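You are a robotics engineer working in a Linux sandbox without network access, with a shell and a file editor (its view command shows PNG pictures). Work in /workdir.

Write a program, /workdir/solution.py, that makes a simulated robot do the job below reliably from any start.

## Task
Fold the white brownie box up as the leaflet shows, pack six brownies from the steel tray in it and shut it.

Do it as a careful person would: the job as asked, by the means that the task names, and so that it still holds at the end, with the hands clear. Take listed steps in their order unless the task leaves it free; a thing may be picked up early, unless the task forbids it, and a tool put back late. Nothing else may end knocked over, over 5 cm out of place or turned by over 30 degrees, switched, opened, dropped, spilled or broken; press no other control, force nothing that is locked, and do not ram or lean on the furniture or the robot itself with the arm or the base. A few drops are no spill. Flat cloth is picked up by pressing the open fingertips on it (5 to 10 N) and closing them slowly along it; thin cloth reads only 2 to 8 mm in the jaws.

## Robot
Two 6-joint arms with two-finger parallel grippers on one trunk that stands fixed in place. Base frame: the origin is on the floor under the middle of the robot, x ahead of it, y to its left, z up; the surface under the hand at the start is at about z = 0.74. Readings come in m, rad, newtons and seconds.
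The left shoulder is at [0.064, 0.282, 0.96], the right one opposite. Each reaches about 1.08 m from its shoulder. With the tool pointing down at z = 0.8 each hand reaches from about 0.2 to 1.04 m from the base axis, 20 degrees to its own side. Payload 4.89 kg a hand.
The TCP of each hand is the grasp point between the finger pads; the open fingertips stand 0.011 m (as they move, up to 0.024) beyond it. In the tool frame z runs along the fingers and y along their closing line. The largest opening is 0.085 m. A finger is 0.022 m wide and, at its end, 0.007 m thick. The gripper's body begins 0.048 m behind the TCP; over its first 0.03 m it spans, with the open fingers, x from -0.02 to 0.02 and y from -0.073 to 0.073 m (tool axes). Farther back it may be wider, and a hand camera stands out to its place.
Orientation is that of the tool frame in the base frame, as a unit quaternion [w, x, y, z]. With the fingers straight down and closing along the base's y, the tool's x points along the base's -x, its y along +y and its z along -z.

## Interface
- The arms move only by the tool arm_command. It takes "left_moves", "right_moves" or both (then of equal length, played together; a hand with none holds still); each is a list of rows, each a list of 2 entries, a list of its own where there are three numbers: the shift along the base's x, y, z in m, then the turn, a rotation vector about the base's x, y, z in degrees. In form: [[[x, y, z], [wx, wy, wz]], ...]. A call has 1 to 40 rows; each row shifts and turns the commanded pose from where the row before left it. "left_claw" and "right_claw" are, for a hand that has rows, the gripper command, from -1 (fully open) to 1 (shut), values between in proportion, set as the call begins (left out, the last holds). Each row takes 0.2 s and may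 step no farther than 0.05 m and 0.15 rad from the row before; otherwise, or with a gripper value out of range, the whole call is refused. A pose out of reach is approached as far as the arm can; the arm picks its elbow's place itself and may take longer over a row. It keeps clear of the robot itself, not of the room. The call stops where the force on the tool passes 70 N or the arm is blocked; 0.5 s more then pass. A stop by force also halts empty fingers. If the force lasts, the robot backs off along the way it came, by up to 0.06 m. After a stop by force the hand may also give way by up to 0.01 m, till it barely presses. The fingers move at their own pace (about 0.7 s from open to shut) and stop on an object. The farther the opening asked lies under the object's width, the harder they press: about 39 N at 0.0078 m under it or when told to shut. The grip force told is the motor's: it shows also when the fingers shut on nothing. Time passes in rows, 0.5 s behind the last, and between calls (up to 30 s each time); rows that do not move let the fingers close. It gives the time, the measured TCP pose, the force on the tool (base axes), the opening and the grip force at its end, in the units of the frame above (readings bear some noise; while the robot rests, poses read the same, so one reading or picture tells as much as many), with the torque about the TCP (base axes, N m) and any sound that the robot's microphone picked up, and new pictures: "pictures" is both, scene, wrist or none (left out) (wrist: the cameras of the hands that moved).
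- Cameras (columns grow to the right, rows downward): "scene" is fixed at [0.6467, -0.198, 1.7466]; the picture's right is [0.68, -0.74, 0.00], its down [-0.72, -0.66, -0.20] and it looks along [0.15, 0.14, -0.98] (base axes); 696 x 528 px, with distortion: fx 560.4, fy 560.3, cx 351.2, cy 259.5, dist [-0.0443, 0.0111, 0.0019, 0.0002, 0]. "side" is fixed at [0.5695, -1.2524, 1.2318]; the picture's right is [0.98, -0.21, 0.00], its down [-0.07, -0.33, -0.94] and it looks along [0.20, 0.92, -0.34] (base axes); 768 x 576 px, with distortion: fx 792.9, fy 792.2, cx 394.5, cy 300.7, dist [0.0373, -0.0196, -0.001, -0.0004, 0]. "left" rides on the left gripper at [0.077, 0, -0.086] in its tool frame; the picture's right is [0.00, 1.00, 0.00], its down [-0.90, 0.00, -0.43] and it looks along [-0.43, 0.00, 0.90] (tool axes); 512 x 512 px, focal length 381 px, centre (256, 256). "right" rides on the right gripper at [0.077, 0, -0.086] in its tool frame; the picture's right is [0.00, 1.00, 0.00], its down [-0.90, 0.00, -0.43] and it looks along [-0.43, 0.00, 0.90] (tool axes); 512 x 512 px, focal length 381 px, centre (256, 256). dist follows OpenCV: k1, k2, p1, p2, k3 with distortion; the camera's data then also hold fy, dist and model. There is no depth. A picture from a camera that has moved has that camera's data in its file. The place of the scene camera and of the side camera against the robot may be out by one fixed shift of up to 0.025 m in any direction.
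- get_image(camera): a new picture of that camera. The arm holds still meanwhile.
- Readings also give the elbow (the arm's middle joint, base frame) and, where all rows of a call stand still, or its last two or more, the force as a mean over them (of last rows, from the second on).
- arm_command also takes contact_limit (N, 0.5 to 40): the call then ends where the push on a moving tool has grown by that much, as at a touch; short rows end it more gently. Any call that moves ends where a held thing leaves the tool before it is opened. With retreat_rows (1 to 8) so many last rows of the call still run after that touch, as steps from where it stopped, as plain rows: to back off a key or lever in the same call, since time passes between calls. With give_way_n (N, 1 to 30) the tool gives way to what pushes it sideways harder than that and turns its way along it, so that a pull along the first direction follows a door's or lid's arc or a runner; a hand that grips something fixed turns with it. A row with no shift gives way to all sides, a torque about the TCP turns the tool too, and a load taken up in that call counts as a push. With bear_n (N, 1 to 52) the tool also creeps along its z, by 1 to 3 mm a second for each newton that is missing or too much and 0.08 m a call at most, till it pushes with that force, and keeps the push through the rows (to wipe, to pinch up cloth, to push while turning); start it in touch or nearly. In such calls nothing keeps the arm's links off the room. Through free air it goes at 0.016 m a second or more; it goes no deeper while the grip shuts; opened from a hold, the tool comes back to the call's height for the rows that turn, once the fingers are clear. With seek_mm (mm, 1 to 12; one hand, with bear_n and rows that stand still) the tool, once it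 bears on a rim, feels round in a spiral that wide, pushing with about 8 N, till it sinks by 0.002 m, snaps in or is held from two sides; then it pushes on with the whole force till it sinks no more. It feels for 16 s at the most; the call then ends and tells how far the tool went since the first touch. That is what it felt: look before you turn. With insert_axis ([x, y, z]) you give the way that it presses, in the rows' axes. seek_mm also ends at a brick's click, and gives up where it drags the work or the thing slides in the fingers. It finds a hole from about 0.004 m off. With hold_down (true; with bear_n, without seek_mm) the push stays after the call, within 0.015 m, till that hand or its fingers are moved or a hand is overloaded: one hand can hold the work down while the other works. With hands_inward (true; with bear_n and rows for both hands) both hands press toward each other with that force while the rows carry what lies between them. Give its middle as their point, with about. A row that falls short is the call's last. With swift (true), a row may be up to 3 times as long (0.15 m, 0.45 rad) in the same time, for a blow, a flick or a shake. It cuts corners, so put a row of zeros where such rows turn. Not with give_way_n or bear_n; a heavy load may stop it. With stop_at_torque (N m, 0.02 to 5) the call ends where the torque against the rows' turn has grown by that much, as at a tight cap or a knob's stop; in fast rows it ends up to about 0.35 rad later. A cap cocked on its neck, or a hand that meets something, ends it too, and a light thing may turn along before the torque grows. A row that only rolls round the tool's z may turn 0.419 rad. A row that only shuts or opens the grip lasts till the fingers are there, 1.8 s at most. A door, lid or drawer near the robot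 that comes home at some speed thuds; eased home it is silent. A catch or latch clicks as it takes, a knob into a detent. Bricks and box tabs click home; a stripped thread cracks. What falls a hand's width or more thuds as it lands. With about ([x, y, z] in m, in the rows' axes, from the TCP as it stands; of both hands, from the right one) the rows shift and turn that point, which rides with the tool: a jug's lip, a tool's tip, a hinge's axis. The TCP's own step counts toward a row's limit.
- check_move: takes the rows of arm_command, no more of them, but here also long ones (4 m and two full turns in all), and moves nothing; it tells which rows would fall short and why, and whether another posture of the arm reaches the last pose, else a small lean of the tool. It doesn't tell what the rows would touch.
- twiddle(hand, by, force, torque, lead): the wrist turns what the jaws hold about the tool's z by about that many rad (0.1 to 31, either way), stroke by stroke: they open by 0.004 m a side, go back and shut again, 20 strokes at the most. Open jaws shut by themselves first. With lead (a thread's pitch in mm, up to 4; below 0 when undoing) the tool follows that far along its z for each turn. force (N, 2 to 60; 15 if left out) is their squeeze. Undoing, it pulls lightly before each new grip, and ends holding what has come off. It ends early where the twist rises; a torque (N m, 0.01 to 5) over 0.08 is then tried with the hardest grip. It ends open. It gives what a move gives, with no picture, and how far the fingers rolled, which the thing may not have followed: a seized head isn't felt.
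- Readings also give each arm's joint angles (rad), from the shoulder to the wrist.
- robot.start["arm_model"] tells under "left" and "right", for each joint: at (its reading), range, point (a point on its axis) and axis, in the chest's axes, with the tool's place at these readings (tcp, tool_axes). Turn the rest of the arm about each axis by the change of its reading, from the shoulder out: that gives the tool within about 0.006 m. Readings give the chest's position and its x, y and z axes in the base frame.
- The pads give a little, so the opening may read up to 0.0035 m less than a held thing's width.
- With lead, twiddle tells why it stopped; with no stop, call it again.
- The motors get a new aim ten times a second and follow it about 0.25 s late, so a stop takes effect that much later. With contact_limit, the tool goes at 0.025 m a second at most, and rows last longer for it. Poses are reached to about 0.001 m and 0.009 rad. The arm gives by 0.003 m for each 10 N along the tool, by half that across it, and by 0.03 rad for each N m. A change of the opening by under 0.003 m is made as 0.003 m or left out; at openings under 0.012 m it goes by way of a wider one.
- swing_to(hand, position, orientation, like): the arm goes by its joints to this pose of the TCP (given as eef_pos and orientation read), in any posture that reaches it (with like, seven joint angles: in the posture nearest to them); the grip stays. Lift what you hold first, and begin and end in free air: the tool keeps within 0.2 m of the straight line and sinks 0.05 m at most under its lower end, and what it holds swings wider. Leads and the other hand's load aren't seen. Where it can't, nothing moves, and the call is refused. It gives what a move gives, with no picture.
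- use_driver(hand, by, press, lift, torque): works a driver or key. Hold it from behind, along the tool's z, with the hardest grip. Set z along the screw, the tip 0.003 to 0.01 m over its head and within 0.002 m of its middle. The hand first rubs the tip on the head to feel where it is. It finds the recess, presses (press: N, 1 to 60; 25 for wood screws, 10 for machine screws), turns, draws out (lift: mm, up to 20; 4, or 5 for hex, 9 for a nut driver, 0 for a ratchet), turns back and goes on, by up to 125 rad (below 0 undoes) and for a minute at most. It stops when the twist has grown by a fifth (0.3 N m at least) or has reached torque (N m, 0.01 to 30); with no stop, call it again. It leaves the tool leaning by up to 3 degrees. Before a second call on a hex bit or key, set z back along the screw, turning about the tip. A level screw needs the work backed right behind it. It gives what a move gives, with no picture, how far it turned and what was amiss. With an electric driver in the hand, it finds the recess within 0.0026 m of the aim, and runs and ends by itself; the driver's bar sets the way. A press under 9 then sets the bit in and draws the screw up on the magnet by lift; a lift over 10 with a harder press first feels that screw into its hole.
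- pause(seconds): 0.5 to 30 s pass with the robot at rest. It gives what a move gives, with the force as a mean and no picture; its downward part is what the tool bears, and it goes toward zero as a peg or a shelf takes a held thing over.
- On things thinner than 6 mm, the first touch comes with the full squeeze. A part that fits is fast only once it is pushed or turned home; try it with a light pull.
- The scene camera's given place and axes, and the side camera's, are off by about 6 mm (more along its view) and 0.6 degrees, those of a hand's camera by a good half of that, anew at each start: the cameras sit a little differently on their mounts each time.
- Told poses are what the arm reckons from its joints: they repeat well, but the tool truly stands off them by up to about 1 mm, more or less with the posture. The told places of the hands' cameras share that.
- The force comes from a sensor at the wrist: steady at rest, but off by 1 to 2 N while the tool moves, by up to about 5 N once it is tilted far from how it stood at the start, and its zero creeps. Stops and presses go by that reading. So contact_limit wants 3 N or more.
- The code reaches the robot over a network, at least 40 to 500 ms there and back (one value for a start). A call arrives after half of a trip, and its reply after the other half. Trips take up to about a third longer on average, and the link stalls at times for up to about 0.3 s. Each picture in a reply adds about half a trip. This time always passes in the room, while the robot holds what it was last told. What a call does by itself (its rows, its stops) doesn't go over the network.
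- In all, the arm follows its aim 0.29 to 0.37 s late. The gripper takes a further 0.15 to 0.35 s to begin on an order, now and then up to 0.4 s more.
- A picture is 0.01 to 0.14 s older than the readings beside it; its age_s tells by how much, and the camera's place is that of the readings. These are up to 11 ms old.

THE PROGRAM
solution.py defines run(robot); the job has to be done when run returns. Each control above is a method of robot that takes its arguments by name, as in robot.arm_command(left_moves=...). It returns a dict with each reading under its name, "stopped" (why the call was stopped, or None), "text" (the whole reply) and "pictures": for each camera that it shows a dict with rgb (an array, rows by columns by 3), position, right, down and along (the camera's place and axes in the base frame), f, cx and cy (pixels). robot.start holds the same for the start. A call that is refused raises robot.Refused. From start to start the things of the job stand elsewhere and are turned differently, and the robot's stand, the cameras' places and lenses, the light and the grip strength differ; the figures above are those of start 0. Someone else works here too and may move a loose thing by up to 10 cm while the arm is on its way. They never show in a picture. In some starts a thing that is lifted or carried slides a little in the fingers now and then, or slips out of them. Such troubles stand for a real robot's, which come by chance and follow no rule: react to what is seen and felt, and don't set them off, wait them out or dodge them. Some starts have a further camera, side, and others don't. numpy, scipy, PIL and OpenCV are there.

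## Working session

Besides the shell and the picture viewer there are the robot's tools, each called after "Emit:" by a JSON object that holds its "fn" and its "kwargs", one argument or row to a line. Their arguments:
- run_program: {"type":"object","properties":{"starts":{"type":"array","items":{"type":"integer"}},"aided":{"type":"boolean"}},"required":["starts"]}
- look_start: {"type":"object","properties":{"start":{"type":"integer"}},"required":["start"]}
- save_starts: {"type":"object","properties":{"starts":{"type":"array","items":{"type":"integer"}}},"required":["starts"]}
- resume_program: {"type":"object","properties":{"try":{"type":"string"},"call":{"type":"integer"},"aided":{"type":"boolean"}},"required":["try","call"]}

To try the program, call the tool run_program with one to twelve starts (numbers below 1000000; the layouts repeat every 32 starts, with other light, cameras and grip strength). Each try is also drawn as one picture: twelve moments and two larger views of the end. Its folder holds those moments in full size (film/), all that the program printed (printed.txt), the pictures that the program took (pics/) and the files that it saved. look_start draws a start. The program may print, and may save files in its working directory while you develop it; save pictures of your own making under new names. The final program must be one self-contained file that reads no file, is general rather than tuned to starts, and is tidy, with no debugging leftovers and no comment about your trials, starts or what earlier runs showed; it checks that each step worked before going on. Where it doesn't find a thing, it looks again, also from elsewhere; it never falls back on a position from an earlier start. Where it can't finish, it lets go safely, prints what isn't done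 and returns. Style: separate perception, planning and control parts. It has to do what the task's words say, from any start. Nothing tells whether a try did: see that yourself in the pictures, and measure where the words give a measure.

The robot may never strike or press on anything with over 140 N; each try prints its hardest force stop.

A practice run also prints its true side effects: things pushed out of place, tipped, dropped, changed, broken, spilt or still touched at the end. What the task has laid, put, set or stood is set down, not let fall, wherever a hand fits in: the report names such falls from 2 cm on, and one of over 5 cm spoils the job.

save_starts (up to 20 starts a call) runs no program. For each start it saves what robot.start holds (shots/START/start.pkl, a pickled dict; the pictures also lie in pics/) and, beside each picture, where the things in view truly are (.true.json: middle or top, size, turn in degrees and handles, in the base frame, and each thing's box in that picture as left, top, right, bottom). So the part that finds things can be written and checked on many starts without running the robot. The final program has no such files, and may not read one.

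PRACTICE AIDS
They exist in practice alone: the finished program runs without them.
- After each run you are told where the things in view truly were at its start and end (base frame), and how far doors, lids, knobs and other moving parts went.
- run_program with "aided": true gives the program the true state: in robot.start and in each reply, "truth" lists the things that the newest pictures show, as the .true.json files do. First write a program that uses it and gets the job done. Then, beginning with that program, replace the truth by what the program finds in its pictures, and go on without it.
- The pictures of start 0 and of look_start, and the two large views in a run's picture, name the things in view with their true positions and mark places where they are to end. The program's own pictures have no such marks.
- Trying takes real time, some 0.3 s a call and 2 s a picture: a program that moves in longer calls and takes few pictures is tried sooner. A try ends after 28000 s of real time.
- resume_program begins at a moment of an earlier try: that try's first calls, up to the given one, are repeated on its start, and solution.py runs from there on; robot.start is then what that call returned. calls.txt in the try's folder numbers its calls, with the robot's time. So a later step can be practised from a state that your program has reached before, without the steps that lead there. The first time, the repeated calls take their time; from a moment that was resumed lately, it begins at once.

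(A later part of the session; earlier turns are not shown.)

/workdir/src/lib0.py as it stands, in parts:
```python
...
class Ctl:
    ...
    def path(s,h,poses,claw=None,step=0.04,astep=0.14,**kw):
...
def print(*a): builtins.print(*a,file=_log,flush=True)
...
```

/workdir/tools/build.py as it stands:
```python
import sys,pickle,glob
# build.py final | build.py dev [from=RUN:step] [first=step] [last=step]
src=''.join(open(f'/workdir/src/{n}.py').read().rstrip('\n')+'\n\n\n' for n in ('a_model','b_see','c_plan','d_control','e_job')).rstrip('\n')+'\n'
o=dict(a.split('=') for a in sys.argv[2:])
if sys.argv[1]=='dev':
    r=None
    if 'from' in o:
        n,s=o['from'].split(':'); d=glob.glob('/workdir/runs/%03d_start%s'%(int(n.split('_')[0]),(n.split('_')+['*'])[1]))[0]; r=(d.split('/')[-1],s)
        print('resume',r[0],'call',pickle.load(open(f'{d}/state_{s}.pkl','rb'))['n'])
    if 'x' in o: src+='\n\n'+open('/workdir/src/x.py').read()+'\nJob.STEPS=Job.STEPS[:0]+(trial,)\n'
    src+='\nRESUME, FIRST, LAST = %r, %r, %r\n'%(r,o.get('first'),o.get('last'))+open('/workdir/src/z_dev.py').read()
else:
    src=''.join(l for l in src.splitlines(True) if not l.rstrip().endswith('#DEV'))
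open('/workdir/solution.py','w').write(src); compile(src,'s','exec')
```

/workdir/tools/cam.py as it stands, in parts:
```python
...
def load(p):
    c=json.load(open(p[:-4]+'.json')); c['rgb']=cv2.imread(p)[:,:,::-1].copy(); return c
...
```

```bash
cd /workdir && sed -n 1,228p src/e_job.py
```

```text
# ======================================================================================
# The job
# ======================================================================================

TRIES = 3
SETTING_TIME = 4         # seconds for which a crease is held so that it sets
CARRY_HEIGHT = 0.067     # lift that takes a brownie over the walls
GOOD_MATCH = 0.57        # share of the box's edges that a picture has to show
SIDES = [f"{side} side" for side in SIGN]
BACK_EARS = [f"{side} back ear" for side in SIGN]
FRONT_EARS = [f"{side} front ear" for side in SIGN]
LID_PARTS = ["near wing", "far wing", "flap"]
FOLD_RANGES = {"side": (0, 120), "ear": (-60, 110), "wall": (0, 70), "wing": (0, 120),
               "flap": (0, 110)}


class Job:
    """The steps of the job, and what is known of the box: its place and its folds."""

    def __init__(self, robot):
        self.rig = Rig(robot)
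        self.box = Pose.flat(*WORK_AREA, TABLE_HEIGHT, 0)
        self.folds = {}
        self.table_edge = self.tray = None

    # ---- moves in the box frame ----

    def go(self, speed=FAST, openings=(), left=None, right=None, **options):
        paths = {hand: [self.box @ pose for pose in path]
                 for hand, path in zip(HANDS, (left, right)) if path}
        return self.rig.move(paths, speed, openings, **options)

    def here(self, hand):
        return self.box.inverse() @ self.rig.aim[hand]

    def hop(self, hand, goal, height):
        """A path up to this height of the TCP, across, and down to the goal."""
        return [raised_to(self.here(hand), height), raised_to(goal, height), goal]

    def rise(self, hand, height, speed=FAST):
        self.go(speed, **{hand: [raised_to(self.here(hand), height)]})

    def descend(self, hand, goal, height, opening=0):
        """Hops over the goal and goes down to it, feeling its way wherever card could be."""
        clear = 0.012 + (WALL_HEIGHT if self.folds else CARD)
        above = goal.shifted(max(0.012, clear - lowest(goal, opening)) * Z)
        self.go(openings={hand: opening}, **{hand: self.hop(hand, above, height)})
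        if self.go(SLOW, contact_limit=12, **{hand: [goal]}):
            raise Blocked(f"something is in the {hand} hand's way")

    def within_reach(self, hand, choices):
        """The first of these paths that the hand can follow."""
        for path in choices:
            if self.rig.reaches(hand, [self.box @ pose for pose in path]):
                return path
        raise Failure(f"the work is out of the {hand} hand's reach")

    def left_over(self, u, v, least_lean=30):
        """The left hand standing on the card here, leaned out of the right one's way."""
        poses = (standing(u, v, CARD, axes(toward - 90, lean, toward))
                 for lean in range(least_lean, 46, 5) for toward in (105, 120, 135))
        return self.within_reach("left", ([pose, pose.shifted(0.07 * Z)] for pose in poses))[0]

    def pin(self, hand, pose, height, gap=0.004, force=30):
        """Pins the box to the table with the shut fingers at this pose, unless they do already."""
        if hand not in self.rig.pressing or distance(self.here(hand), pose) > 0.015:
            self.descend(hand, pose.shifted(gap * Z), height)
            self.rig.press_down(hand, force)

    def park_left(self):
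        self.go(left=self.hop("left", Pose(vec(0, 0.34, 0.22), axes()), 0.14))

    # ---- looking and checking ----

    def refit(self, view, loose=(), span=0, yaw_span=0):
        """Finds the box in a view by all but its loose panels; False if it isn't there.

        It is sought close to where it was, or within the spans if they are given.
        """
        unknown = ["floor"] + [name for other in loose for name in carried_by(other)]
        if "inner wall" in self.folds:
            unknown += FRONT_EARS
        model = self.folds, [name for name in PANELS if name not in unknown]
        rough = search_box(view, self.box, *model, span, yaw_span, 0.01) if span else self.box
        guesses = rough, search_box(view, rough, *model, 0.016, 4, 0.004)
        fits = [fit_box([view], guess, *model) for guess in guesses]
        matches = [box_match(view, fit, *model) for fit in fits]
        if max(matches) < GOOD_MATCH:
            return False
        self.box = fits[np.argmax(matches)]
        return True

    def relocate(self, view, loose=()):
        """Finds the box in a view, also if it has been moved; False if it isn't there."""
        return self.refit(view, loose) or self.refit(view, loose, 0.15, 40)

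    def look_from(self, hand, target, standoff):
        """A view of this point, with the hand upright if the arm is long enough for that."""
        yaw = self.box.yaw
        poses = ([viewpoint(target, standoff, axes(-yaw, lean, 150 - yaw))]
                 for lean in (0, 10, 20, 30))
        self.go(openings={hand: MAX_OPENING}, **{hand: self.within_reach(hand, poses)})
        return self.rig.look(hand)

    def locate(self, loose=(), v=-0.08):
        """Looks at the box from above, from several places if need be, and gives the view."""
        self.rise("right", 0.095 if self.folds else 0.04)
        before = self.box
        for standoff, shift in ((0.4, 0), (0.47, 0.07), (0.47, -0.05), (0.47, 0.16)):
            view = self.look_from("right", (v + shift) * V, standoff)
            if self.relocate(view, loose):
                if distance(self.box, before) > 0.03:
                    self.park_left()
                return view
        raise Failure("the box is lost from sight")

    def measure(self, loose):
        """Finds the box, and from two sides the folds of the loose panels."""
        v = -0.2 if "back wall" in loose else -0.08
        views = [self.locate(loose, v), self.look_from("right", vec(0.11, v, 0), 0.36)]
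        for name in loose:
            names = [name, "lid"] if name == "back wall" else [name]
            low, high = FOLD_RANGES[name.split()[-1]]
            angle = measure_fold(views, self.box, self.folds, name, low, high, names)
            self.folds[name] = self.folds.get(name, low) if angle is None else angle

    def fold(self, names, least, action, loose=()):
        """Works on each of these panels till it is seen to rest at the least angle or more."""
        for attempt in range(TRIES + 1):
            slack = [name for name in names if self.folds.get(name, 0) < least]
            if not slack:
                return
            if attempt == TRIES:
                raise Failure(f"the {slack[0]} does not stay folded")
            if attempt: note("RETRY", slack)  #DEV
            try:
                for name in slack:
                    action(name)
            except Blocked:
                note("RETRY blocked")  #DEV
                self.rig.let_go()
            self.measure([*loose, *names])

    def do(self, step):
        """Does a step, and begins it anew after a fresh look if a hand is blocked."""
        for _ in range(TRIES - 1):
            try:
                return step(self)
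            except Blocked:
                note("RETRY step", _tb.format_exc()[-90:])  #DEV
                self.rig.let_go()
                self.park_left()
                self.locate()
        return step(self)

    # ---- finding things ----

    def find_blank(self):
        """Finds the flat box and gives the view that shows it."""
        view, middle = self.rig.view("right", self.rig.reading), self.box
        for x, y in ((0, 0), (0, 0.15), (0, -0.2), (-0.15, 0), (0.1, 0), (0, 0)):
            if self.refit(view, span=0.24, yaw_span=60):
                return view
            self.box = middle.shifted(vec(x, y, 0))
            view = self.look_from("right", -0.06 * V, 0.44)
        raise Failure("the flat box is not in sight")

    def find_tray(self, guess):
        """Finds the tray, by the brownies on it, at or round this place (base frame)."""
        aim = guess
        for x, y in ((-0.12, 0.05), (0.1, 0.05), (0, 0.15), (0, -0.08), (0, 0)):
            view = self.look_from("left", self.box.inverse() @ aim, 0.38)
            found = find_brownies(view, self.box.p[2] + TRAY_FLOOR, aim, 0.25)
            if len(found) >= BROWNIE_COUNT:
                self.tray = tray_corners(found)
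                return
            aim = np.mean([place.p for place in found], 0) if found else guess + vec(x, y, 0)
            aim = aim + vec(0.02, 0.1 * y, 0)
        raise Failure("the tray with the brownies is not in sight")

    def calibrate(self, views):
        """Learns from views of the blank how the hands' cameras sit on their mounts."""
        self.box = fit_box(views, self.box, {}, PANELS, self.rig.mounts, (16, 10, 5, 3, 2))

    def survey(self):
        views = [self.find_blank()]
        for spin, x in ((80, -0.1), (-80, -0.1), (-80, -0.2), (0, -0.1), (-80, -0.28)):
            before = self.box
            self.rig.move({"right": [viewpoint(before.p + vec(x, -0.08, 0), 0.34, axes(spin))]})
            view = self.rig.look("right")
            self.relocate(view)
            views = views + [view] if distance(self.box, before) < 0.025 else [view]
            if len(views) > 2:
                self.calibrate(views)
                edges = [find_table_edge(view, self.box) for view in views[-2:]]
                if any(edges):
                    self.table_edge = np.mean([edge for edge in edges if edge])
                    break
        else:
            raise Failure("the edge of the table is not in sight")
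        self.go(right=[viewpoint(-0.22 * V, 0.34, axes(-self.box.yaw))])
        before = self.box
        view = self.look_from("left", 0.11 * V, 0.28)
        self.relocate(self.rig.look("right"))
        if distance(self.box, before) > 0.006:
            views = [self.rig.look("right")]
        self.calibrate(views + [view])
        self.find_tray(self.box.p + vec(-0.02, 0.33, 0))

    # ---- sliding the box ----

    def drag(self, shift):
        """Slides the box by this shift (base frame) with the fingertips pressed on its floor."""
        grips = (standing(0.01, -0.065, CARD + 0.002, axes(-self.box.yaw, lean, 200))
                 for lean in (0, 15, 30))
        above, grip = self.within_reach("right", ([pose.shifted(0.04 * Z), pose] for pose in grips))
        self.descend("right", grip, above.p[2])
        self.rig.wipe("right", DRAG_SLIP * shift, 14)
        self.box = self.box.shifted(shift)
        self.locate()

    def square_up(self):
        push, swing = squaring_push(self.box.yaw)
        self.descend("right", push[0], 0.07)
        self.go(SLOW, right=push, contact_limit=8)
        self.box = self.box @ swing
        self.locate()
```

```bash
cd /workdir && cat src/d_control.py src/z_dev.py; cat tools/q.sh tools/ed.py
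```

```text
# ======================================================================================
# Control
# ======================================================================================

ROW_TIME = 0.2
ROW_TURN = 8.4           # the most that a row may turn
MAX_ROWS = 40
MAX_CALLS = 15           # for one move
FAST, STEADY, SLOW = 0.22, 0.09, 0.04      # speeds in m/s
FELT = 0.45              # grip force in newtons from which something is between the fingers
STILL = [[0, 0, 0], [0, 0, 0]]


class Blocked(Failure):
    """An arm did not get where it was sent."""


def row_between(a, b):
    spin = Rotation.from_matrix(b.R @ a.R.T).as_rotvec(degrees=True)
    return [(b.p - a.p).tolist(), spin.tolist()]


def subdivide(paths, speed):
    """The poses of the hands after each row, when they pass their waypoints together."""
    stations = []
    for k in range(1, max(map(len, paths.values()))):
        legs = {}
        for hand, path in paths.items():
            start, goal = (path[min(i, len(path) - 1)] for i in (k - 1, k))
            legs[hand] = (start, *np.array(row_between(start, goal)))
        count = 1 + int(max(np.linalg.norm(share) for _, shift, spin in legs.values()
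                            for share in (shift / (speed * ROW_TIME), spin / ROW_TURN)))
        stations += [{hand: Pose(start.p + part * shift, turn(spin, part) @ start.R)
                      for hand, (start, shift, spin) in legs.items()}
                     for part in np.arange(1, count + 1) / count]
    return stations


class Rig:
    """Moves the hands through poses in the base frame and takes their pictures."""

    def __init__(self, robot):
        self.robot, self.reading = robot, robot.start
        self.arms = {hand: Arm(robot.start, hand) for hand in HANDS}
        self.mounts = {hand: np.zeros(6) for hand in HANDS}
        self.aim = {hand: self.pose(hand) for hand in HANDS}
        self.pressing = set()
        self.clicks = 0

    def pose(self, hand):
        w, x, y, z = self.reading[f"{hand}_orientation"]
        return Pose(self.reading[f"{hand}_eef_pos"], Rotation.from_quat([x, y, z, w]).as_matrix())

    def force(self, hand):
        return np.array(self.reading[f"{hand}_wrist_force"])

    def opening(self, hand):
        return self.reading[f"{hand}_grip_width"]

    def grip_force(self, hand):
        return self.reading[f"{hand}_grasp_force"]

    def holds(self, hand):
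        return self.grip_force(hand) > FELT

    def reaches(self, hand, poses):
        return all(self.arms[hand].spare(pose) > 0.012 for pose in poses)

    def view(self, hand, reply):
        bodies = [self.pose(owner) @ hull for owner in HANDS
                  for hull in finger_hulls(self.opening(owner)) + WRIST_HULLS * (owner != hand)]
        return View(reply["pictures"][hand], hand, self.mounts[hand], bodies)

    def look(self, hand):
        return self.view(hand, self.robot.get_image(camera=hand))

    def command(self, rows, openings, **options):
        """One call of the arms; gives why it stopped early, or None."""
        for hand in rows:
            options[f"{hand}_moves"] = rows[hand]
            if hand in openings:
                claw = np.interp(openings[hand], [0, MAX_OPENING], [1, -1])
                options[f"{hand}_claw"] = float(claw)
        self.reading = self.robot.arm_command(**options)
        stopped = self.reading["stopped"]
        self.clicks += "".join(re.findall(r"heard:.*", self.reading["text"])).count("click")
        for hand in HANDS:
            # A hand that bears on something stands off its aim; a free one is at it.
            crept = "bear_n" in options and hand in rows
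            if stopped or crept or np.linalg.norm(self.force(hand)) < 3:
                self.aim[hand] = self.pose(hand)
        return stopped

    def move(self, paths, speed=FAST, openings=(), **options):
        """Takes the hands through their poses together; True if a touch ended that."""
        for hand in self.pressing & set(paths):
            self.ease_off(hand)
        stations = subdivide({hand: [self.aim[hand]] + paths[hand] for hand in paths}, speed)
        for _ in range(MAX_CALLS):
            batch, stations = stations[:MAX_ROWS], stations[MAX_ROWS:]
            rows = {hand: [row_between(a[hand], b[hand]) for a, b in zip([self.aim] + batch, batch)]
                    for hand in paths}
            self.aim.update(batch[-1])
            stopped = self.command(rows, openings, **options)
            if stopped and "left the tool" in stopped:
                # Card that springs off the fingers and cake that gives both count as lost.
                done = int(re.search(r"stopped in row (\d+)", self.reading["text"]).group(1))
                stations = batch[done - 1:] + stations
            elif stopped and "contact_limit" in options:
                return True
            elif stopped or "out of reach" in self.reading["text"]:
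                raise Blocked(f"an arm did not get there ({stopped or 'out of reach'})")
            if not stations:
                return False
            onward = {hand: [self.aim[hand], stations[0][hand]] for hand in paths}
            stations = subdivide(onward, 1.1 * speed) + stations[1:]
        raise Blocked("an arm keeps being stopped")

    def wait(self, seconds):
        self.reading = self.robot.pause(seconds=seconds)

    def grip(self, hand, opening):
        self.command({hand: [STILL]}, {hand: opening})

    def settled_force(self, hand):
        """The grip force once the fingers are at rest; on a soft thing they may hunt a while."""
        openings, forces = [], []
        for _ in range(12):
            self.wait(0.5)
            openings.append(self.opening(hand))
            forces.append(self.grip_force(hand))
            if len(openings) >= 3 and np.ptp(openings[-3:]) < 0.0007:
                break
        return np.mean(forces[-3:])

    def take_gently(self, hand, openings):
        """Holds a soft thing with the first of these openings at which it is felt, if any."""
        for opening in openings:
            # The gripper makes no small steps, so each try begins from farther open.
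            self.grip(hand, opening + 0.006)
            self.grip(hand, opening)
            if self.settled_force(hand) > 1.5 * FELT:
                return True
        return False

    def squeeze(self, hand, thickness):
        """Shuts the fingers hard, which takes a while; True if they then hold this thickness."""
        self.grip(hand, 0.003)
        for _ in range(8):
            self.wait(1)
            if self.opening(hand) < thickness + 0.0015:
                return self.opening(hand) > thickness - 0.0015
        return False

    def wipe(self, hand, shift, force):
        """Moves a hand by this shift while it bears on what is under it."""
        self.command({hand: [STILL] * 2}, {}, bear_n=force)
        self.move({hand: [self.aim[hand].shifted(shift)]}, STEADY, bear_n=force)
        self.ease_off(hand)

    def press_down(self, hand, force):
        """Bears straight down with this force, and keeps it up till the hand is moved again."""
        self.pressing.add(hand)
        for _ in range(5):
            self.command({hand: [STILL] * 5}, {}, bear_n=force, insert_axis=[0, 0, -1],
                         hold_down=True)
            if self.force(hand)[2] > 0.85 * force:
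                return
        raise Failure(f"the {hand} hand found nothing to press on")

    def ease_off(self, hand):
        """Lifts a pressing hand free; till then its aim lies under the surface."""
        self.pressing.discard(hand)
        self.command({hand: [[[0, 0, 0.01], [0, 0, 0]]] * 3}, {})
        self.aim[hand] = self.pose(hand)

    def let_go(self):
        """Loosens both hands and draws them back along their fingers, as far as they will go."""
        for hand in HANDS:
            with suppress(Blocked, self.robot.Refused):
                for _ in range(4):
                    if self.holds(hand) and self.opening(hand) > 0.001:
                        self.grip(hand, self.opening(hand) + 0.015)
                self.move({hand: [drawn_back(self.pose(hand), 0.09)]}, STEADY, contact_limit=20)




# ---------------- development tail ----------------
import pickle as _pk, time as _tm, traceback as _tb, sys as _sys, os as _os
np.set_printoptions(precision=4, suppress=True, linewidth=200)
_log = open('log.txt', 'w'); _t0 = _tm.time(); _S = dict(n=0, truth={}, box=None, job=None, shown={}, views=0)
def note(*a): print(*a, file=_log, flush=True)
_NAMES = {'right': 'near', 'left': 'far'}
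def _short(n): return ''.join(w[0] for w in n.split()) if ' ' in n else n
def _take(r):
    for x in r.get('truth') or []:
        if x['name'] == 'white brownie box': _S['box'] = x
        elif 'now' in x: _S['truth'][' '.join(_NAMES.get(w, w) for w in x['name'].split()[3:])] = x['now']
    _S['brownies'] = [x for x in r.get('truth') or [] if x['name'] == 'brownie']
class _Proxy:
    def __init__(s, robot): s.r = robot; s.start = robot.start; s.Refused = robot.Refused
    def __getattr__(s, name):
        def call(**kw):
            r = getattr(s.r, name)(**kw); _S['n'] += 1; _take(r); job = _S['job']
            f = _sys._getframe(1); chain = []
            while f:
                if isinstance(f.f_locals.get('self'), Job) and f.f_code.co_name not in ('go', 'w', '<lambda>', 'rise', 'descend'): chain.append(f.f_code.co_name)
                f = f.f_back
            if name == 'pause' and chain and chain[0] in ('squeeze_walls', 'carry', 'transfer'): note('   p w%.1f g%.1f' % (1000 * r['left_grip_width'], r['left_grasp_force']))
            if name != 'arm_command': return r
            o = ['#%d %.0fs %s' % (_S['n'], r['t'], chain[0] if chain else '')]
            for h in HANDS:
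                if h + '_moves' not in kw and np.linalg.norm(np.subtract(r[h + '_wrist_force'], _S['shown'].get(h, 0))) > 5: o.append('%s:F(%.0f %.0f %.0f)' % (h[0], *r[h + '_wrist_force'])); _S['shown'][h] = r[h + '_wrist_force']
                if h + '_moves' in kw:
                    _S['shown'][h] = r[h + '_wrist_force']
                    p = job.box.inverse() @ np.array(r[h + '_eef_pos']) * 1000
                    o.append('%s(%.0f %.0f %.1f) F(%.0f %.0f %.0f) w%.1f' % (h[0].upper(), *p, *r[h + '_wrist_force'], 1000 * r[h + '_grip_width']) + (' g%.1f' % r[h + '_grasp_force'] if r[h + '_grip_width'] > 0.001 and r[h + '_grasp_force'] > 0.6 else ''))
            b = _S['box']
            if b:
                e = 'B(%.0f %.0f %.0f y%.0f t%.0f)' % (*(1000 * (np.array(b['centre']) - job.box.p - [0, 0, .001])), wrap(b['yaw'] + 180 - job.box.yaw), b['tilt'])
                e = e.replace('-0 ', '0 ')
                if e != _S['shown'].get('B'): o.append(e); _S['shown']['B'] = e
            for k, v in _S['truth'].items():
                if abs(v - _S['shown'].get(k, 0)) > 1.5: o.append('%s=%.0f' % (_short(k), v)); _S['shown'][k] = v
            o += [l.replace('; the commanded pose is now the measured one', '')[:170] for l in r['text'].split('\n') if l and not l.startswith(('t:', 'left_', 'right_', 'chest')) and 'joints allow' not in l]
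            note(*o)
            return r
        return call
def _wrap(cls, name, after):
    f = getattr(cls, name)
    def w(self, *a, **k):
        r = f(self, *a, **k); after(self, r, *a); return r
    setattr(cls, name, w)
def _keep(self, v, *a):
    job = _S['job']; _S['views'] += 1
    _pk.dump(dict(pic=a[1]['pictures'][a[0]], hand=a[0], clear=v.clear.astype(bool), mount=self.mounts[a[0]], box=(job.box.p, job.box.R), folds=dict(job.folds), truth=dict(_S['truth']), tbox=_S['box'], brownies=_S.get('brownies')), open('v%03d.pkl' % _S['n'], 'wb'))
_wrap(Rig, 'view', _keep)
_mf = measure_fold
def measure_fold(views, box, folds, name, *a):
    r = _mf(views, box, folds, name, *a); note('   fold', name, '%.0f (%.2f)' % (-99 if r is None else r, self_score[0]), 'true', _S['truth'].get(name.replace('wing', 'lid wing').replace('flap', 'lid flap'))); return r
self_score = [0]
_bm = box_match
def box_match(view, box, *a):
    r = _bm(view, box, *a); b = _S['box']
    note('   match %.2f' % r, box.p[:2], '%.1f' % box.yaw, 'err', b and np.round(1000 * (box.p[:2] - b['centre'][:2]), 1)); return r
def _seen(job, r):
    note('   seen', *['%.0f,%.0f' % tuple(1000 * p.p[:2]) for p in r], 'true', *['%.0f,%.0f,%.0f' % tuple(1000 * (job.box.inverse() @ np.array(b['centre']))) + ('/%d' % b['tilt'] if b['tilt'] else '') for b in _S['brownies']])
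_wrap(Job, 'look_at_brownies', _seen)
def snap(*cams):
    for c in cams or ('side',):
        try: _S['job'].rig.robot.get_image(camera=c)
        except Exception as e: note('no picture', e)
def _plain(x):
    if isinstance(x, Pose): return ('Pose', x.p, x.R)
    if isinstance(x, list): return [_plain(y) for y in x]
    return x
def _unplain(x):
    if isinstance(x, tuple) and x and isinstance(x[0], str) and x[0] == 'Pose': return Pose(*x[1:])
    if isinstance(x, list): return [_unplain(y) for y in x]
    return x
def _save(job, name):
    _pk.dump(dict(job={k: _plain(v) for k, v in job.__dict__.items() if k != 'rig'}, mounts=job.rig.mounts, pressing=job.rig.pressing, clicks=job.rig.clicks, arms={h: a.__dict__ for h, a in job.rig.arms.items()}, n=_S['n'], truth=_S['truth']), open('state_%s.pkl' % name, 'wb'))
def run(robot):
    st = RESUME and _pk.load(open('/workdir/runs/%s/state_%s.pkl' % RESUME, 'rb'))
    if st: Arm.__init__ = lambda s, start, h: s.__dict__.update(st['arms'][h])
    job = _S['job'] = Job(_Proxy(robot)); _take(robot.start)
    todo = [s[0] if isinstance(s, tuple) else s for s in Job.STEPS]; names = [s.__name__ for s in todo]
    if st:
        job.__dict__.update({k: _unplain(v) for k, v in st['job'].items()}); job.rig.mounts = st['mounts']; job.rig.pressing = st.get('pressing', set()); job.rig.clicks = st.get('clicks', 0); _S['n'] = st['n']; _S['truth'] = {**st['truth'], **_S['truth']}
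    try:
        for k in range(names.index(RESUME[1]) if st and RESUME[1] in names else names.index(FIRST) if FIRST else 0, len(names)):
            _save(job, names[k]); note('==', names[k], 'after call', _S['n'], 'real %.0f' % (_tm.time() - _t0))
            job.do(todo[k])
            if names[k] == 'survey': note('edge', job.table_edge, 'mounts', job.rig.mounts)
            if names[k] == LAST: break
        _save(job, names[k + 1] if k + 1 < len(names) else 'end'); note('== end after call', _S['n'])
    except Exception:
        note(''.join(_tb.format_exc().splitlines(True)[-7:])); snap('side', 'scene')
    note('real %.0f' % (_tm.time() - _t0), {_short(k): round(v) for k, v in _S['truth'].items()})
#!/bin/bash
# q.sh run[_start] from-step [lines] [width]: log without the looking
r=${1%%_*}; s=${1#*_}; [ "$s" == "$1" ] && s='*'
sed -n "/== $2/,\$p" /workdir/runs/$(printf %03d $((10#$r)))_start$s/log.txt | grep -v "   match\|   fold\|look_from\| locate " | head -${3:-40} | cut -c1-${4:-150} | sed 's/ w0.0//g; s/(-0 /(0 /g; s/ -0\b/ 0/g'
import re
def sub(f,a,b,n=1):
    p='/workdir/src/'+f+'.py'; s=open(p).read()
    assert a in s,('missing',a); assert n!=1 or s.count(a)==1,('many',a)
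    open(p,'w').write(s.replace(a,b))
def put(f,code,after=None):
    """replace (or insert after `after`) each function/method in code"""
    p='/workdir/src/'+f+'.py'; s=open(p).read()
    code=code.strip('\n'); ind=re.match(' *',code).group()
    gap='\n\n' if ind else '\n\n\n'
    for part in re.split(r'\n+(?=%sdef )'%ind,code):
        name=re.match(r' *def (\w+)',part).group(1)
        def span(name):
            m=re.search(r'^%sdef %s\(.*\n(?:(?:%s +.*)?\n)*'%(ind,name,ind),s,re.M)
            return m and (m.start(),m.start()+len(m.group().rstrip('\n')))
        sp=span(name)
        if sp: s=s[:sp[0]]+part+s[sp[1]:]
        else:
            e=span(after)[1]; s=s[:e]+gap+part+s[e:]
        after=name
    open(p,'w').write(s)
def drop(f,name,ind=''):
    p='/workdir/src/'+f+'.py'; s=open(p).read()
    m=re.search(r'^%sdef %s\(.*\n(?:(?:%s +.*)?\n)*'%(ind,name,ind),s,re.M)
    open(p,'w').write(s[:m.start()]+s[m.end():])
```

View /workdir/runs/065_start777780/film.png

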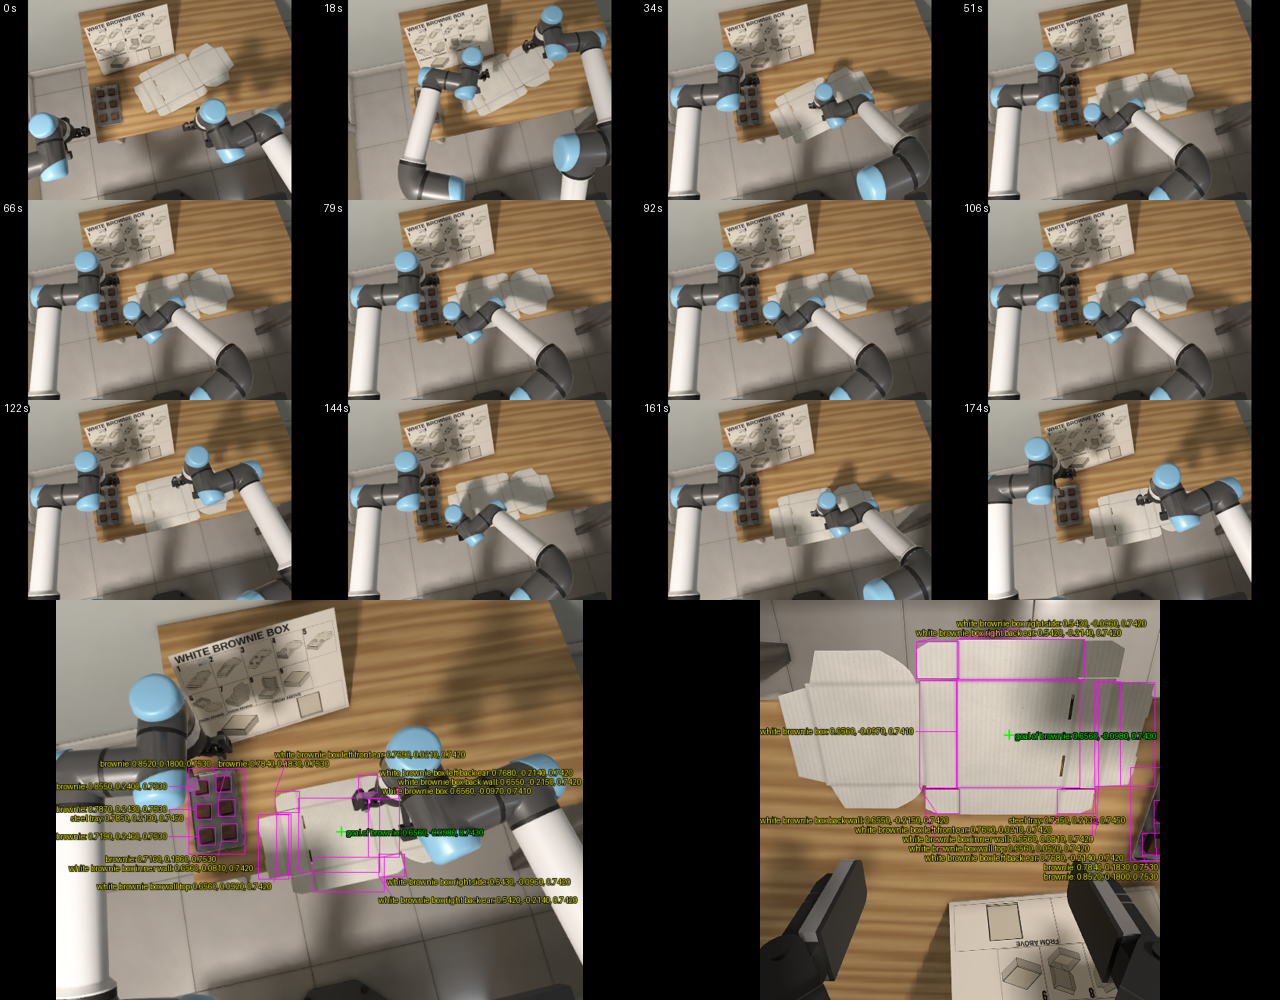

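```bash
cd /workdir && grep -n "def squaring_push" -B3 -A22 src/c_plan.py; grep -n "def work_place" -A16 src/c_plan.py; grep -rn "on_level" src tools | head; python3 tools/build.py dev last=slide_to_edge
```

```text
89-    return Pose((table_edge + 0.1, tray[:, 1].min() - 0.155, box.p[2]))
90-
91-
92:def squaring_push(yaw):
93-    """A push on the flat blank's near edge that turns it back by this angle: path and effect."""
94-    # Pushed at one end, it swings about a point beyond its middle.
95-    u, v, centre = (-0.082, 0.174, -0.21) if yaw > 0 else (-0.1265, -0.26, 0.11)
96-    touch = standing(u - FINGER_HALF_WIDTH, v, 0.0012, axes())
97-    swings = [Pose.about(centre * V, Z, -angle) for angle in steps(0, yaw, 5)]
98-    return [touch.shifted(-0.008 * U)] + [swing @ touch for swing in swings], swings[-1]
99-
100-
101-def side_arc(name, start, end, lean=0, rake=0):
102-    """Folds a side wall. While it is low, the fingers lean outward as a ramp under its rim."""
103-    s, path = side_of(name), []
104-    for angle in steps(start, end):
105-        radius = np.interp(angle, [90, 140], [SIDE_HEIGHT, 0.044])
106-        overlap = np.interp(angle, [90, 140], [0.018, 0])
107-        R = turn(s * V, np.interp(angle, [35, 90], [lean, 0])) @ axes(0, rake, -90)
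108-        tool = against(name, {name: angle}, (s * (SIDE_U + radius), -0.045), R,
109-                       (s * FINGER_HALF_WIDTH, 0, -overlap), floor=0.003 if s > 0 else -1)
110-        path.append(tool.shifted(np.interp(angle, [125, 150], [0, -0.006]) * Z))
111-    return path
112-
113-
114-def far_side_lift(lean, rake):
82:def work_place(box, table_edge, tray):
83-    """Where the blank is folded: square to the table, clear of the tray, partly over the edge."""
84-    return Pose.flat(table_edge - EDGE_U, tray[:, 1].min() - 0.24, box.p[2], 0)
85-
86-
87-def packing_place(box, table_edge, tray):
88-    """Where the box is packed and shut: wholly on the table, next to the tray."""
89-    return Pose((table_edge + 0.1, tray[:, 1].min() - 0.155, box.p[2]))
90-
91-
92-def squaring_push(yaw):
93-    """A push on the flat blank's near edge that turns it back by this angle: path and effect."""
94-    # Pushed at one end, it swings about a point beyond its middle.
95-    u, v, centre = (-0.082, 0.174, -0.21) if yaw > 0 else (-0.1265, -0.26, 0.11)
96-    touch = standing(u - FINGER_HALF_WIDTH, v, 0.0012, axes())
97-    swings = [Pose.about(centre * V, Z, -angle) for angle in steps(0, yaw, 5)]
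98-    return [touch.shifted(-0.008 * U)] + [swing @ touch for swing in swings], swings[-1]
src/b_see.py:40:    def on_level(self, pixels, z):
```

Emit:
{"fn": "run_program", "kwargs": {
  "starts": [777780],
  "aided": true
}}

```text
start 777780: the program ran to its end; ended at 115 s after 52 calls; force stops 0; side effects: none; picture: runs/066_start777780/film.png
truly, at the start (base frame, m): white brownie box middle [0.83, -0.157, 0.741], turned -164.0 degrees; brownie middle [0.716, 0.186, 0.753], turned 88.0 degrees; white brownie box inside top [0.831, -0.159, 0.743], turned -164.0 degrees; brownie middle [0.787, 0.243, 0.753], turned 85.0 degrees; brownie middle [0.784, 0.183, 0.753], turned 91.0 degrees; brownie middle [0.852, 0.18, 0.753], turned 85.0 degrees; brownie middle [0.719, 0.246, 0.753], turned 91.0 degrees; brownie middle [0.855, 0.24, 0.753], turned 88.0 degrees; white brownie box right side middle [0.721, -0.188, 0.741], turned to 0.0 degrees (shut 90.0, open 0.0); white brownie box right front ear middle [0.69, -0.075, 0.741], turned to -0.0 degrees (shut 90.0, open 0.0); steel tray middle [0.785, 0.213, 0.745], turned 88.0 degrees; white brownie box right back ear middle [0.753, -0.301, 0.741], turned to 0.0 degrees (shut 90.0, open 0.0); white brownie box front wall middle [0.798, -0.043, 0.741], turned to -0.0 degrees (shut 90.0, open 0.0); white brownie box wall top middle [0.79, -0.015, 0.741], turned to -0.0 degrees (shut 90.0, open 0.0)
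truly, at the end (base frame, m): white brownie box middle [0.647, -0.096, 0.742], turned 180.0 degrees; brownie middle [0.716, 0.186, 0.753], turned 88.0 degrees; white brownie box inside top [0.647, -0.098, 0.743], turned 180.0 degrees; brownie middle [0.787, 0.243, 0.753], turned 85.0 degrees; brownie middle [0.784, 0.183, 0.753], turned 91.0 degrees; brownie middle [0.852, 0.18, 0.753], turned 85.0 degrees; brownie middle [0.719, 0.246, 0.753], turned 91.0 degrees; brownie middle [0.855, 0.24, 0.753], turned 88.0 degrees; steel tray middle [0.785, 0.213, 0.745], turned 88.0 degrees; white brownie box back wall middle [0.647, -0.215, 0.741], turned to -0.0 degrees (shut 90.0, open 0.0); white brownie box right back ear middle [0.534, -0.213, 0.742], turned to 0.1 degrees (shut 90.0, open 0.0); white brownie box left front ear middle [0.761, 0.021, 0.742], turned to 0.0 degrees (shut 90.0, open 0.0); white brownie box right side middle [0.534, -0.096, 0.742], turned to 0.0 degrees (shut 90.0, open 0.0); white brownie box inner wall middle [0.648, 0.081, 0.742], turned to 0.0 degrees (shut 90.0, open 0.0); white brownie box left back ear middle [0.76, -0.214, 0.742], turned to 0.1 degrees (shut 90.0, open 0.0); white brownie box wall top middle [0.648, 0.052, 0.742], turned to -0.0 degrees (shut 90.0, open 0.0)
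truly, parts that move: white brownie box right side turns from 90 (shut) to 0 (open) degrees: 0 at the start, 0 to 0 on the way, 0 at the end; white brownie box right front ear turns from 90 (shut) to 0 (open) degrees: -0 at the start, -0 to -0 on the way, 0 at the end; white brownie box right back ear turns from 90 (shut) to 0 (open) degrees: 0 at the start, 0 to 0.1 on the way, 0.1 at the end; white brownie box front wall turns from 90 (shut) to 0 (open) degrees: -0 at the start, -0 to -0 on the way, 0 at the end; white brownie box wall top turns from 90 (shut) to 0 (open) degrees: -0 at the start, -0 to -0 on the way, -0 at the end; white brownie box back wall turns from 90 (shut) to 0 (open) degrees: -0 at the start, -0 to -0 on the way, -0 at the end; white brownie box right lid wing turns from 90 (shut) to 0 (open) degrees: 0 at the start, 0 to 0 on the way, 0 at the end; white brownie box lid turns from 90 (shut) to 0 (open) degrees: 0 at the start, 0 to 0 on the way, -0 at the end
```

```bash
cd /workdir && python3 tools/build.py final >/dev/null; sed -n '/== slide/,$p' runs/066_start777780/log.txt | cut -c1-170; grep "^edge" runs/066_start777780/log.txt | cut -c1-300; python3 - <<'E'
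import pickle
s=pickle.load(open('/workdir/runs/066_start777780/state_slide_to_edge.pkl','rb')); print(s['job']['box'][1])
E
```

```text
== slide_to_edge after call 10 real 25
#11 28s drag R(10 -65 41.1) F(-0 -0 0) w0.0
#12 30s drag R(10 -65 27.8) F(-1 0 -0) w0.0
#13 31s drag R(10 -65 25.1) F(-5 -1 17) w0.0
#14 34s drag R(-134 33 25.5) F(5 -2 14) w0.0 B(-137 46 0 y-1 t0)
#15 36s drag R(-137 34 47.5) F(0 -0 -1) w0.0 B(-138 46 1 y-1 t0)
#16 37s locate R(-8 -53 47.6) F(-0 -0 -1) w0.0 B(10 -3 1 y-1 t0)
#17 40s look_from R(-26 -73 300.9) F(0 -0 -1) w85.3
   match 0.88 [ 0.6927 -0.11  ] 14.8 err [0.7 0. ]
   match 0.88 [ 0.6927 -0.11  ] 14.8 err [0.7 0. ]
#19 44s square_up R(-101 174 38.3) F(-0 -0 0) w0.0 B(-1 0 1 y0 t0)
#20 46s square_up R(-101 173 24.9) F(-1 0 0) w0.0
#21 51s square_up R(-12 184 25.6) F(-1 -0 0) w0.0 B(28 4 1 y-8 t0) stopped in row 17 (right hand): the force on the tool changed by as much as was asked; the commanded po
#22 53s locate R(-113 168 39.0) F(-0 -0 -1) w0.0 B(-25 -3 1 y7 t0)
#23 56s look_from R(-27 -81 300.9) F(-1 0 -0) w84.8
   match 0.21 [ 0.7466 -0.0999] 0.4 err [25.6  6.1]
   match 0.90 [ 0.7217 -0.1056] 6.9 err [0.7 0.4]
#25 61s square_up R(-101 175 37.5) F(-1 0 0) w0.0 B(-1 0 1 y0 t0)
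#26 62s square_up R(-101 173 25.4) F(-1 -0 0) w0.0
#27 66s square_up R(-46 183 25.7) F(-1 -1 0) w0.0 B(13 1 1 y-4 t0)
#28 68s locate R(-93 174 38.7) F(-0 0 -2) w0.0 B(-12 -1 1 y3 t0)
#29 71s look_from R(-27 -80 301.4) F(-0 0 -1) w85.3
   match 0.83 [ 0.735  -0.1044] 3.2 err [0.  0.6]
   match 0.83 [ 0.735  -0.1044] 3.2 err [0.  0.6]
#31 76s square_up R(-101 174 38.8) F(-0 0 -0) w0.0 B(0 -1 1 y0 t0)
#32 78s square_up R(-100 174 24.9) F(-1 0 -0) w0.0
#33 80s square_up R(-72 179 25.5) F(-2 -1 3) w0.0 B(5 -1 1 y-1 t0)
#34 82s locate R(-94 174 39.4) F(-1 0 -1) w0.0 B(-8 -1 1 y2 t0)
#35 84s look_from R(-26 -81 300.4) F(-1 0 0) w85.3
   match 0.84 [ 0.7395 -0.1043] 2.0 err [0.5 0.7]
   match 0.84 [ 0.7395 -0.1043] 1.9 err [0.5 0.7]
#37 89s drag R(10 -64 41.3) F(-1 -0 -0) w0.0 B(-1 -1 1 y0 t0)
#38 90s drag R(9 -65 28.6) F(-0 0 0) w0.0
#39 92s drag R(10 -66 25.3) F(-5 -2 16) w0.0 B(-1 -1 0 y0 t0)
#40 94s drag R(-94 -52 25.8) F(6 -1 12) w0.0 B(-83 7 0 y-2 t0)
#41 96s drag R(-98 -53 48.4) F(-0 -0 -1) w0.0 B(-84 7 1 y-2 t0)
#42 97s locate R(-3 -64 48.2) F(-1 -0 -1) w0.0 B(11 -1 1 y-2 t0)
#43 100s look_from R(-27 -78 300.9) F(-0 0 -1) w85.3
   match 0.80 [ 0.6558 -0.0964] -0.1 err [-0.2  0.6]
   match 0.80 [ 0.6558 -0.0964] -0.1 err [-0.2  0.6]
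#45 104s drag R(10 -65 40.4) F(-0 0 -0) w0.0 B(0 -1 1 y0 t0)
#46 106s drag R(10 -66 28.6) F(-0 0 0) w0.0
#47 107s drag R(10 -65 25.4) F(-6 -2 18) w0.0 B(0 -1 0 y0 t0)
#48 108s drag R(0 -65 25.6) F(5 -0 13) w0.0 B(-8 0 0 y0 t0)
#49 110s drag R(-3 -65 48.9) F(-0 0 -1) w0.0 B(-9 0 1 y0 t0)
#50 112s locate R(8 -65 48.8) F(-0 -0 -1) w0.0 B(2 0 1 y0 t0)
#51 114s look_from R(-27 -80 300.5) F(-1 -0 -1) w85.3
   match 0.80 [ 0.6475 -0.0959] -0.2 err [0.5 0.1]
   match 0.80 [ 0.6475 -0.0959] -0.2 err [0.5 0.1]
== end after call 52
real 146 {'ns': 0, 'nfe': 0, 'nbe': 0, 'fw': 0, 'wt': 0, 'bw': 0, 'nlw': 0, 'lid': 0, 'fs': 0, 'flw': 0, 'lf': 0, 'fbe': 0, 'iw': 0, 'ffe': 0}
edge 0.5995000000000001 mounts {'left': array([-0.0035, -0.0012, -0.0016, -0.1573, -0.1324, -0.0955]), 'right': array([-0.0006, -0.005 , -0.001 ,  0.0879, -0.3912, -0.1979])}
[ 0.82956017 -0.15630576  0.74      ]
```

```bash
cd /workdir && for d in runs/06[0-4]_start* runs/05[0-8]_start*; do [ -f $d/log.txt ] && grep -q "== slide_to_edge" $d/log.txt && python3 - $d <<'E'
import sys,re,pickle,os
d=sys.argv[1]; t=open(d+'/log.txt').read(); t=t.split('== slide_to_edge')[1].split('==')[0]
z=None
try: z=pickle.load(open(d+'/state_slide_to_edge.pkl','rb'))['job']['box'][1][2]
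except Exception as e: pass
seq=[];last=None
for l in t.split('\n'):
    m=re.match(r'#\d+ \d+s (\w+)',l)
    if m and m.group(1) in('drag','square_up'):
        if last!=m.group(1): seq.append([m.group(1)[0],None])
        last=m.group(1)
    elif m: last=None
    m=re.match(r'   match (\S+) \[.*?\] (\S+)',l)
    if m and seq: seq[-1][1]=m.group(2)
print(d[5:], '%.4f'%z, ' '.join('%s%s'%(a,b) for a,b in seq))
E
done
```

```text
060_start1011 0.7400 d-35.2 s-1.3 d-4.4 s0.3 d-0.1
060_start1012 0.7400 d14.5 s0.4 d-1.9 d-2.0 s0.2 d0.2
060_start1023 0.7400 d-5.2 s0.4 d-0.2 d-0.2
064_start2016 0.7400 d-3.1 s0.4 d-0.3 d-0.3
064_start2017 0.7400 d-26.1 s0.6 d-1.7 d-1.9
064_start2018 0.7400 d5.5 s0.1 d-1.3 d-1.3
064_start2019 0.7400 d-8.6 s0.2 d-0.6 d-0.6
064_start2020 0.7400 d20.9 s7.6 s0.3 d-2.5 s0.4 d0.2
064_start2021 0.7400 d-8.8 s0.5 d-0.5 d-0.5
064_start2022 0.7400 d13.5 s0.3 d-1.8 d-1.8
064_start2023 0.7400 d17.3 s0.7 d-2.2 s0.4 d0.2
064_start2024 0.7400 d22.1 s0.7 d-2.7 s0.1 d-0.0
064_start2025 0.7400 d6.6 s-0.1 d-1.7 d-1.7
064_start2026 0.7400 d9.6 s-0.1 d-1.6 d-1.6
064_start2027 0.7400 d-18.3 s0.5 d-1.4 d-1.5
050_start32 0.7400 d-3.5 s0.0 d-0.6 d-0.6
050_start34 0.7400 d5.1 s0.1 d-0.9 d-0.9
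050_start36 0.7400 d20.9 s0.8 d-2.0 d-2.1 s0.4 d0.4
050_start38 0.7400 d13.8 s0.3 d-1.9 d-2.0 s0.5 d0.5
050_start39 0.7400 d16.7 s0.0 d-2.2 s-0.2 d-0.4
050_start41 0.7400 d6.7 s0.0 d-1.3 d-1.3
050_start42 0.7400 d9.9 s-0.1 d-1.8 d-1.9
050_start43 0.7400 d-18.0 s0.6 d-1.3 d-1.3
053_start41 0.7400 d6.5 s-0.0 d-1.5 d-1.5
053_start42 0.7400 d9.7 s-0.1 d-1.9 d-2.0
053_start43 0.7400 d-18.5 s0.7 d-0.8 d-0.9
053_start44 0.7400 d-13.9 s0.4 d-1.0 d-1.0
053_start46 0.7400 d-9.1 s0.6 d-0.3 d-0.3
053_start47 0.7400 d12.4 s0.3 d-1.8 d-1.9
053_start48 0.7400 d-12.6 s0.2 d-1.3 d-1.2
053_start49 0.7400 d-0.3 d-1.0 d-1.0
```

```bash
cd /workdir && grep -n "^CARD\|^EDGE_U\|^DRAG_SLIP\|^TIP\|^FINGER\|^TABLE" src/*.py; grep -n "def standing" -A8 src/c_plan.py; python3 - <<'E'
import glob,re,os
for d in sorted(glob.glob('/workdir/runs/0[3-6]*_start*')):
    if not os.path.exists(d+'/log.txt'): continue
    t=open(d+'/log.txt').read()
    if '== slide_to_edge' not in t: continue
    t=t.split('== slide_to_edge')[1].split('==')[0]
    dz=[];sq=[];k=0
    for l in t.split('\n'):
        m=re.match(r'#\d+ \d+s (\w+) R\((\S+) (\S+) (\S+)\) F\((\S+) (\S+) (\S+)\)',l)
        if not m: continue
        n,u,v,z,fx,fy,fz=m.groups()
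        if n=='drag' and float(fz)>8: dz.append(float(z))
        if n=='square_up':
            k+=1
            if k%3==2: z0=z
            if k%3==0: sq.append('%s>%s F%s,%s%s'%(z0,z,fx,fz,' STOP' if 'stopped' in l else ''))
    if dz and sq: print(d[14:], 'drag %.1f-%.1f'%(min(dz),max(dz)), ' | '.join(sq))
E
```

```text
src/a_model.py:94:TABLE_HEIGHT = 0.74
src/a_model.py:96:CARD = 0.0028            # thickness of the board
src/a_model.py:183:FINGER_HALF_WIDTH = 0.011
src/a_model.py:184:FINGER_END = 0.007       # thickness of a finger at its end
src/a_model.py:185:FINGER_BACK = 0.013      # and from 6 mm behind its end on
src/c_plan.py:6:EDGE_U = -0.045          # where the table ends under the blank while it is folded
src/c_plan.py:14:DRAG_SLIP = 1.14         # fingertips slide a little on card that they drag
src/c_plan.py:15:TIPPING_SLIDE = 0.013    # a blank that is tipped over the edge slides this far toward it
38:def standing(u, v, z, R, opening=0):
39-    """The pose whose lowest fingertip corner is on the level z."""
40-    tool = hand_at(vec(u, v, z), R, opening)
41-    return tool.shifted((z - lowest(tool, opening)) * Z)
42-
43-
44-def drawn_back(tool, by):
45-    return tool.shifted(-by * tool.R[:, 2])
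46-
038_start26 drag 26.3-26.7 25.7>24.5 F-0,0
038_start30 drag 26.8-27.3 25.1>25.0 F-0,0
038_start8 drag 26.2-26.7 25.0>24.6 F0,0 | 25.0>25.5 F-0,0
041_start21 drag 26.6-26.8 24.7>25.3 F-1,-0
041_start26 drag 26.3-26.7 25.0>24.7 F-0,0
041_start3 drag 27.1-27.4 24.7>25.8 F-2,1
041_start8 drag 26.3-26.6 25.1>25.2 F0,-0 | 24.9>24.9 F-1,-0
047_start1 drag 26.3-26.6 24.4>25.8 F0,-0
047_start21 drag 26.6-26.9 24.8>25.6 F-1,-0
047_start26 drag 26.4-26.8 25.2>25.2 F0,0
047_start30 drag 26.8-27.2 25.0>24.9 F0,0
047_start5 drag 26.5-27.0 25.0>24.8 F-1,-0
047_start8 drag 26.4-26.7 25.2>24.9 F-0,0 | 24.9>24.7 F-0,-0
049_start13 drag 26.4-26.8 24.7>25.4 F-0,-0
049_start25 drag 26.2-26.6 25.2>24.5 F-1,0
049_start26 drag 26.4-26.7 24.8>25.3 F-0,0 | 25.2>25.3 F0,0
049_start3 drag 27.0-27.4 24.9>24.9 F-1,0
049_start8 drag 26.4-26.7 25.5>24.8 F-0,0 | 25.4>24.8 F0,0
050_start32 drag 26.9-27.2 25.0>25.1 F-0,0
050_start34 drag 26.7-26.9 24.4>25.2 F-0,0
050_start36 drag 26.7-27.0 25.4>24.8 F0,0 | 24.1>25.2 F0,1
050_start38 drag 26.7-26.8 25.8>25.1 F-0,-0 | 25.7>24.5 F-0,0
050_start39 drag 26.4-26.7 25.0>25.4 F0,-0 | 25.7>24.3 F-0,0
050_start41 drag 26.2-26.4 24.9>25.5 F0,0
050_start42 drag 26.4-26.9 25.2>25.0 F-1,0
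050_start43 drag 26.7-27.0 24.7>24.6 F-0,0
053_start41 drag 26.1-26.3 25.0>25.5 F-0,0
053_start42 drag 26.4-26.9 25.9>24.5 F-1,0
053_start43 drag 26.7-27.0 25.5>24.3 F-1,1
053_start44 drag 26.8-27.0 25.1>24.8 F0,0
053_start46 drag 26.5-26.7 25.7>24.4 F-1,-0
053_start47 drag 26.4-26.8 24.5>24.8 F-1,-0
053_start48 drag 25.9-26.2 24.8>25.2 F-0,0
060_start1011 drag 26.5-26.6 25.1>25.2 F-0,0 | 25.7>24.9 F-0,1
060_start1012 drag 26.4-26.7 24.8>25.6 F-1,-0 | 25.5>24.7 F-0,-0
060_start1023 drag 26.1-26.4 25.5>24.9 F-0,1
064_start2016 drag 27.2-27.4 25.0>25.2 F0,0
064_start2017 drag 26.0-26.4 24.9>25.2 F-1,-0
064_start2018 drag 26.3-26.6 24.5>24.9 F-0,-0
064_start2019 drag 26.6-26.9 24.8>25.1 F-0,-0
064_start2020 drag 26.8-26.9 25.4>24.3 F1,-1 STOP | 25.4>25.8 F-0,-1 | 25.1>25.2 F0,-0
064_start2021 drag 26.1-26.4 25.0>25.0 F-0,-0
064_start2022 drag 26.2-26.8 25.4>25.0 F-0,-0
064_start2023 drag 26.4-26.6 24.9>25.6 F-1,0 | 25.0>24.7 F-0,0
064_start2024 drag 26.5-26.8 25.1>24.9 F-0,-0 | 24.6>25.7 F-1,-0
064_start2025 drag 26.2-26.7 25.6>25.0 F0,0
064_start2026 drag 26.3-26.5 25.3>24.5 F0,-1
064_start2027 drag 26.0-26.3 25.3>25.1 F-1,1
066_start777780 drag 25.1-25.8 24.9>25.6 F-1,0 STOP | 25.4>25.7 F-1,0 | 24.9>25.5 F-2,3
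```

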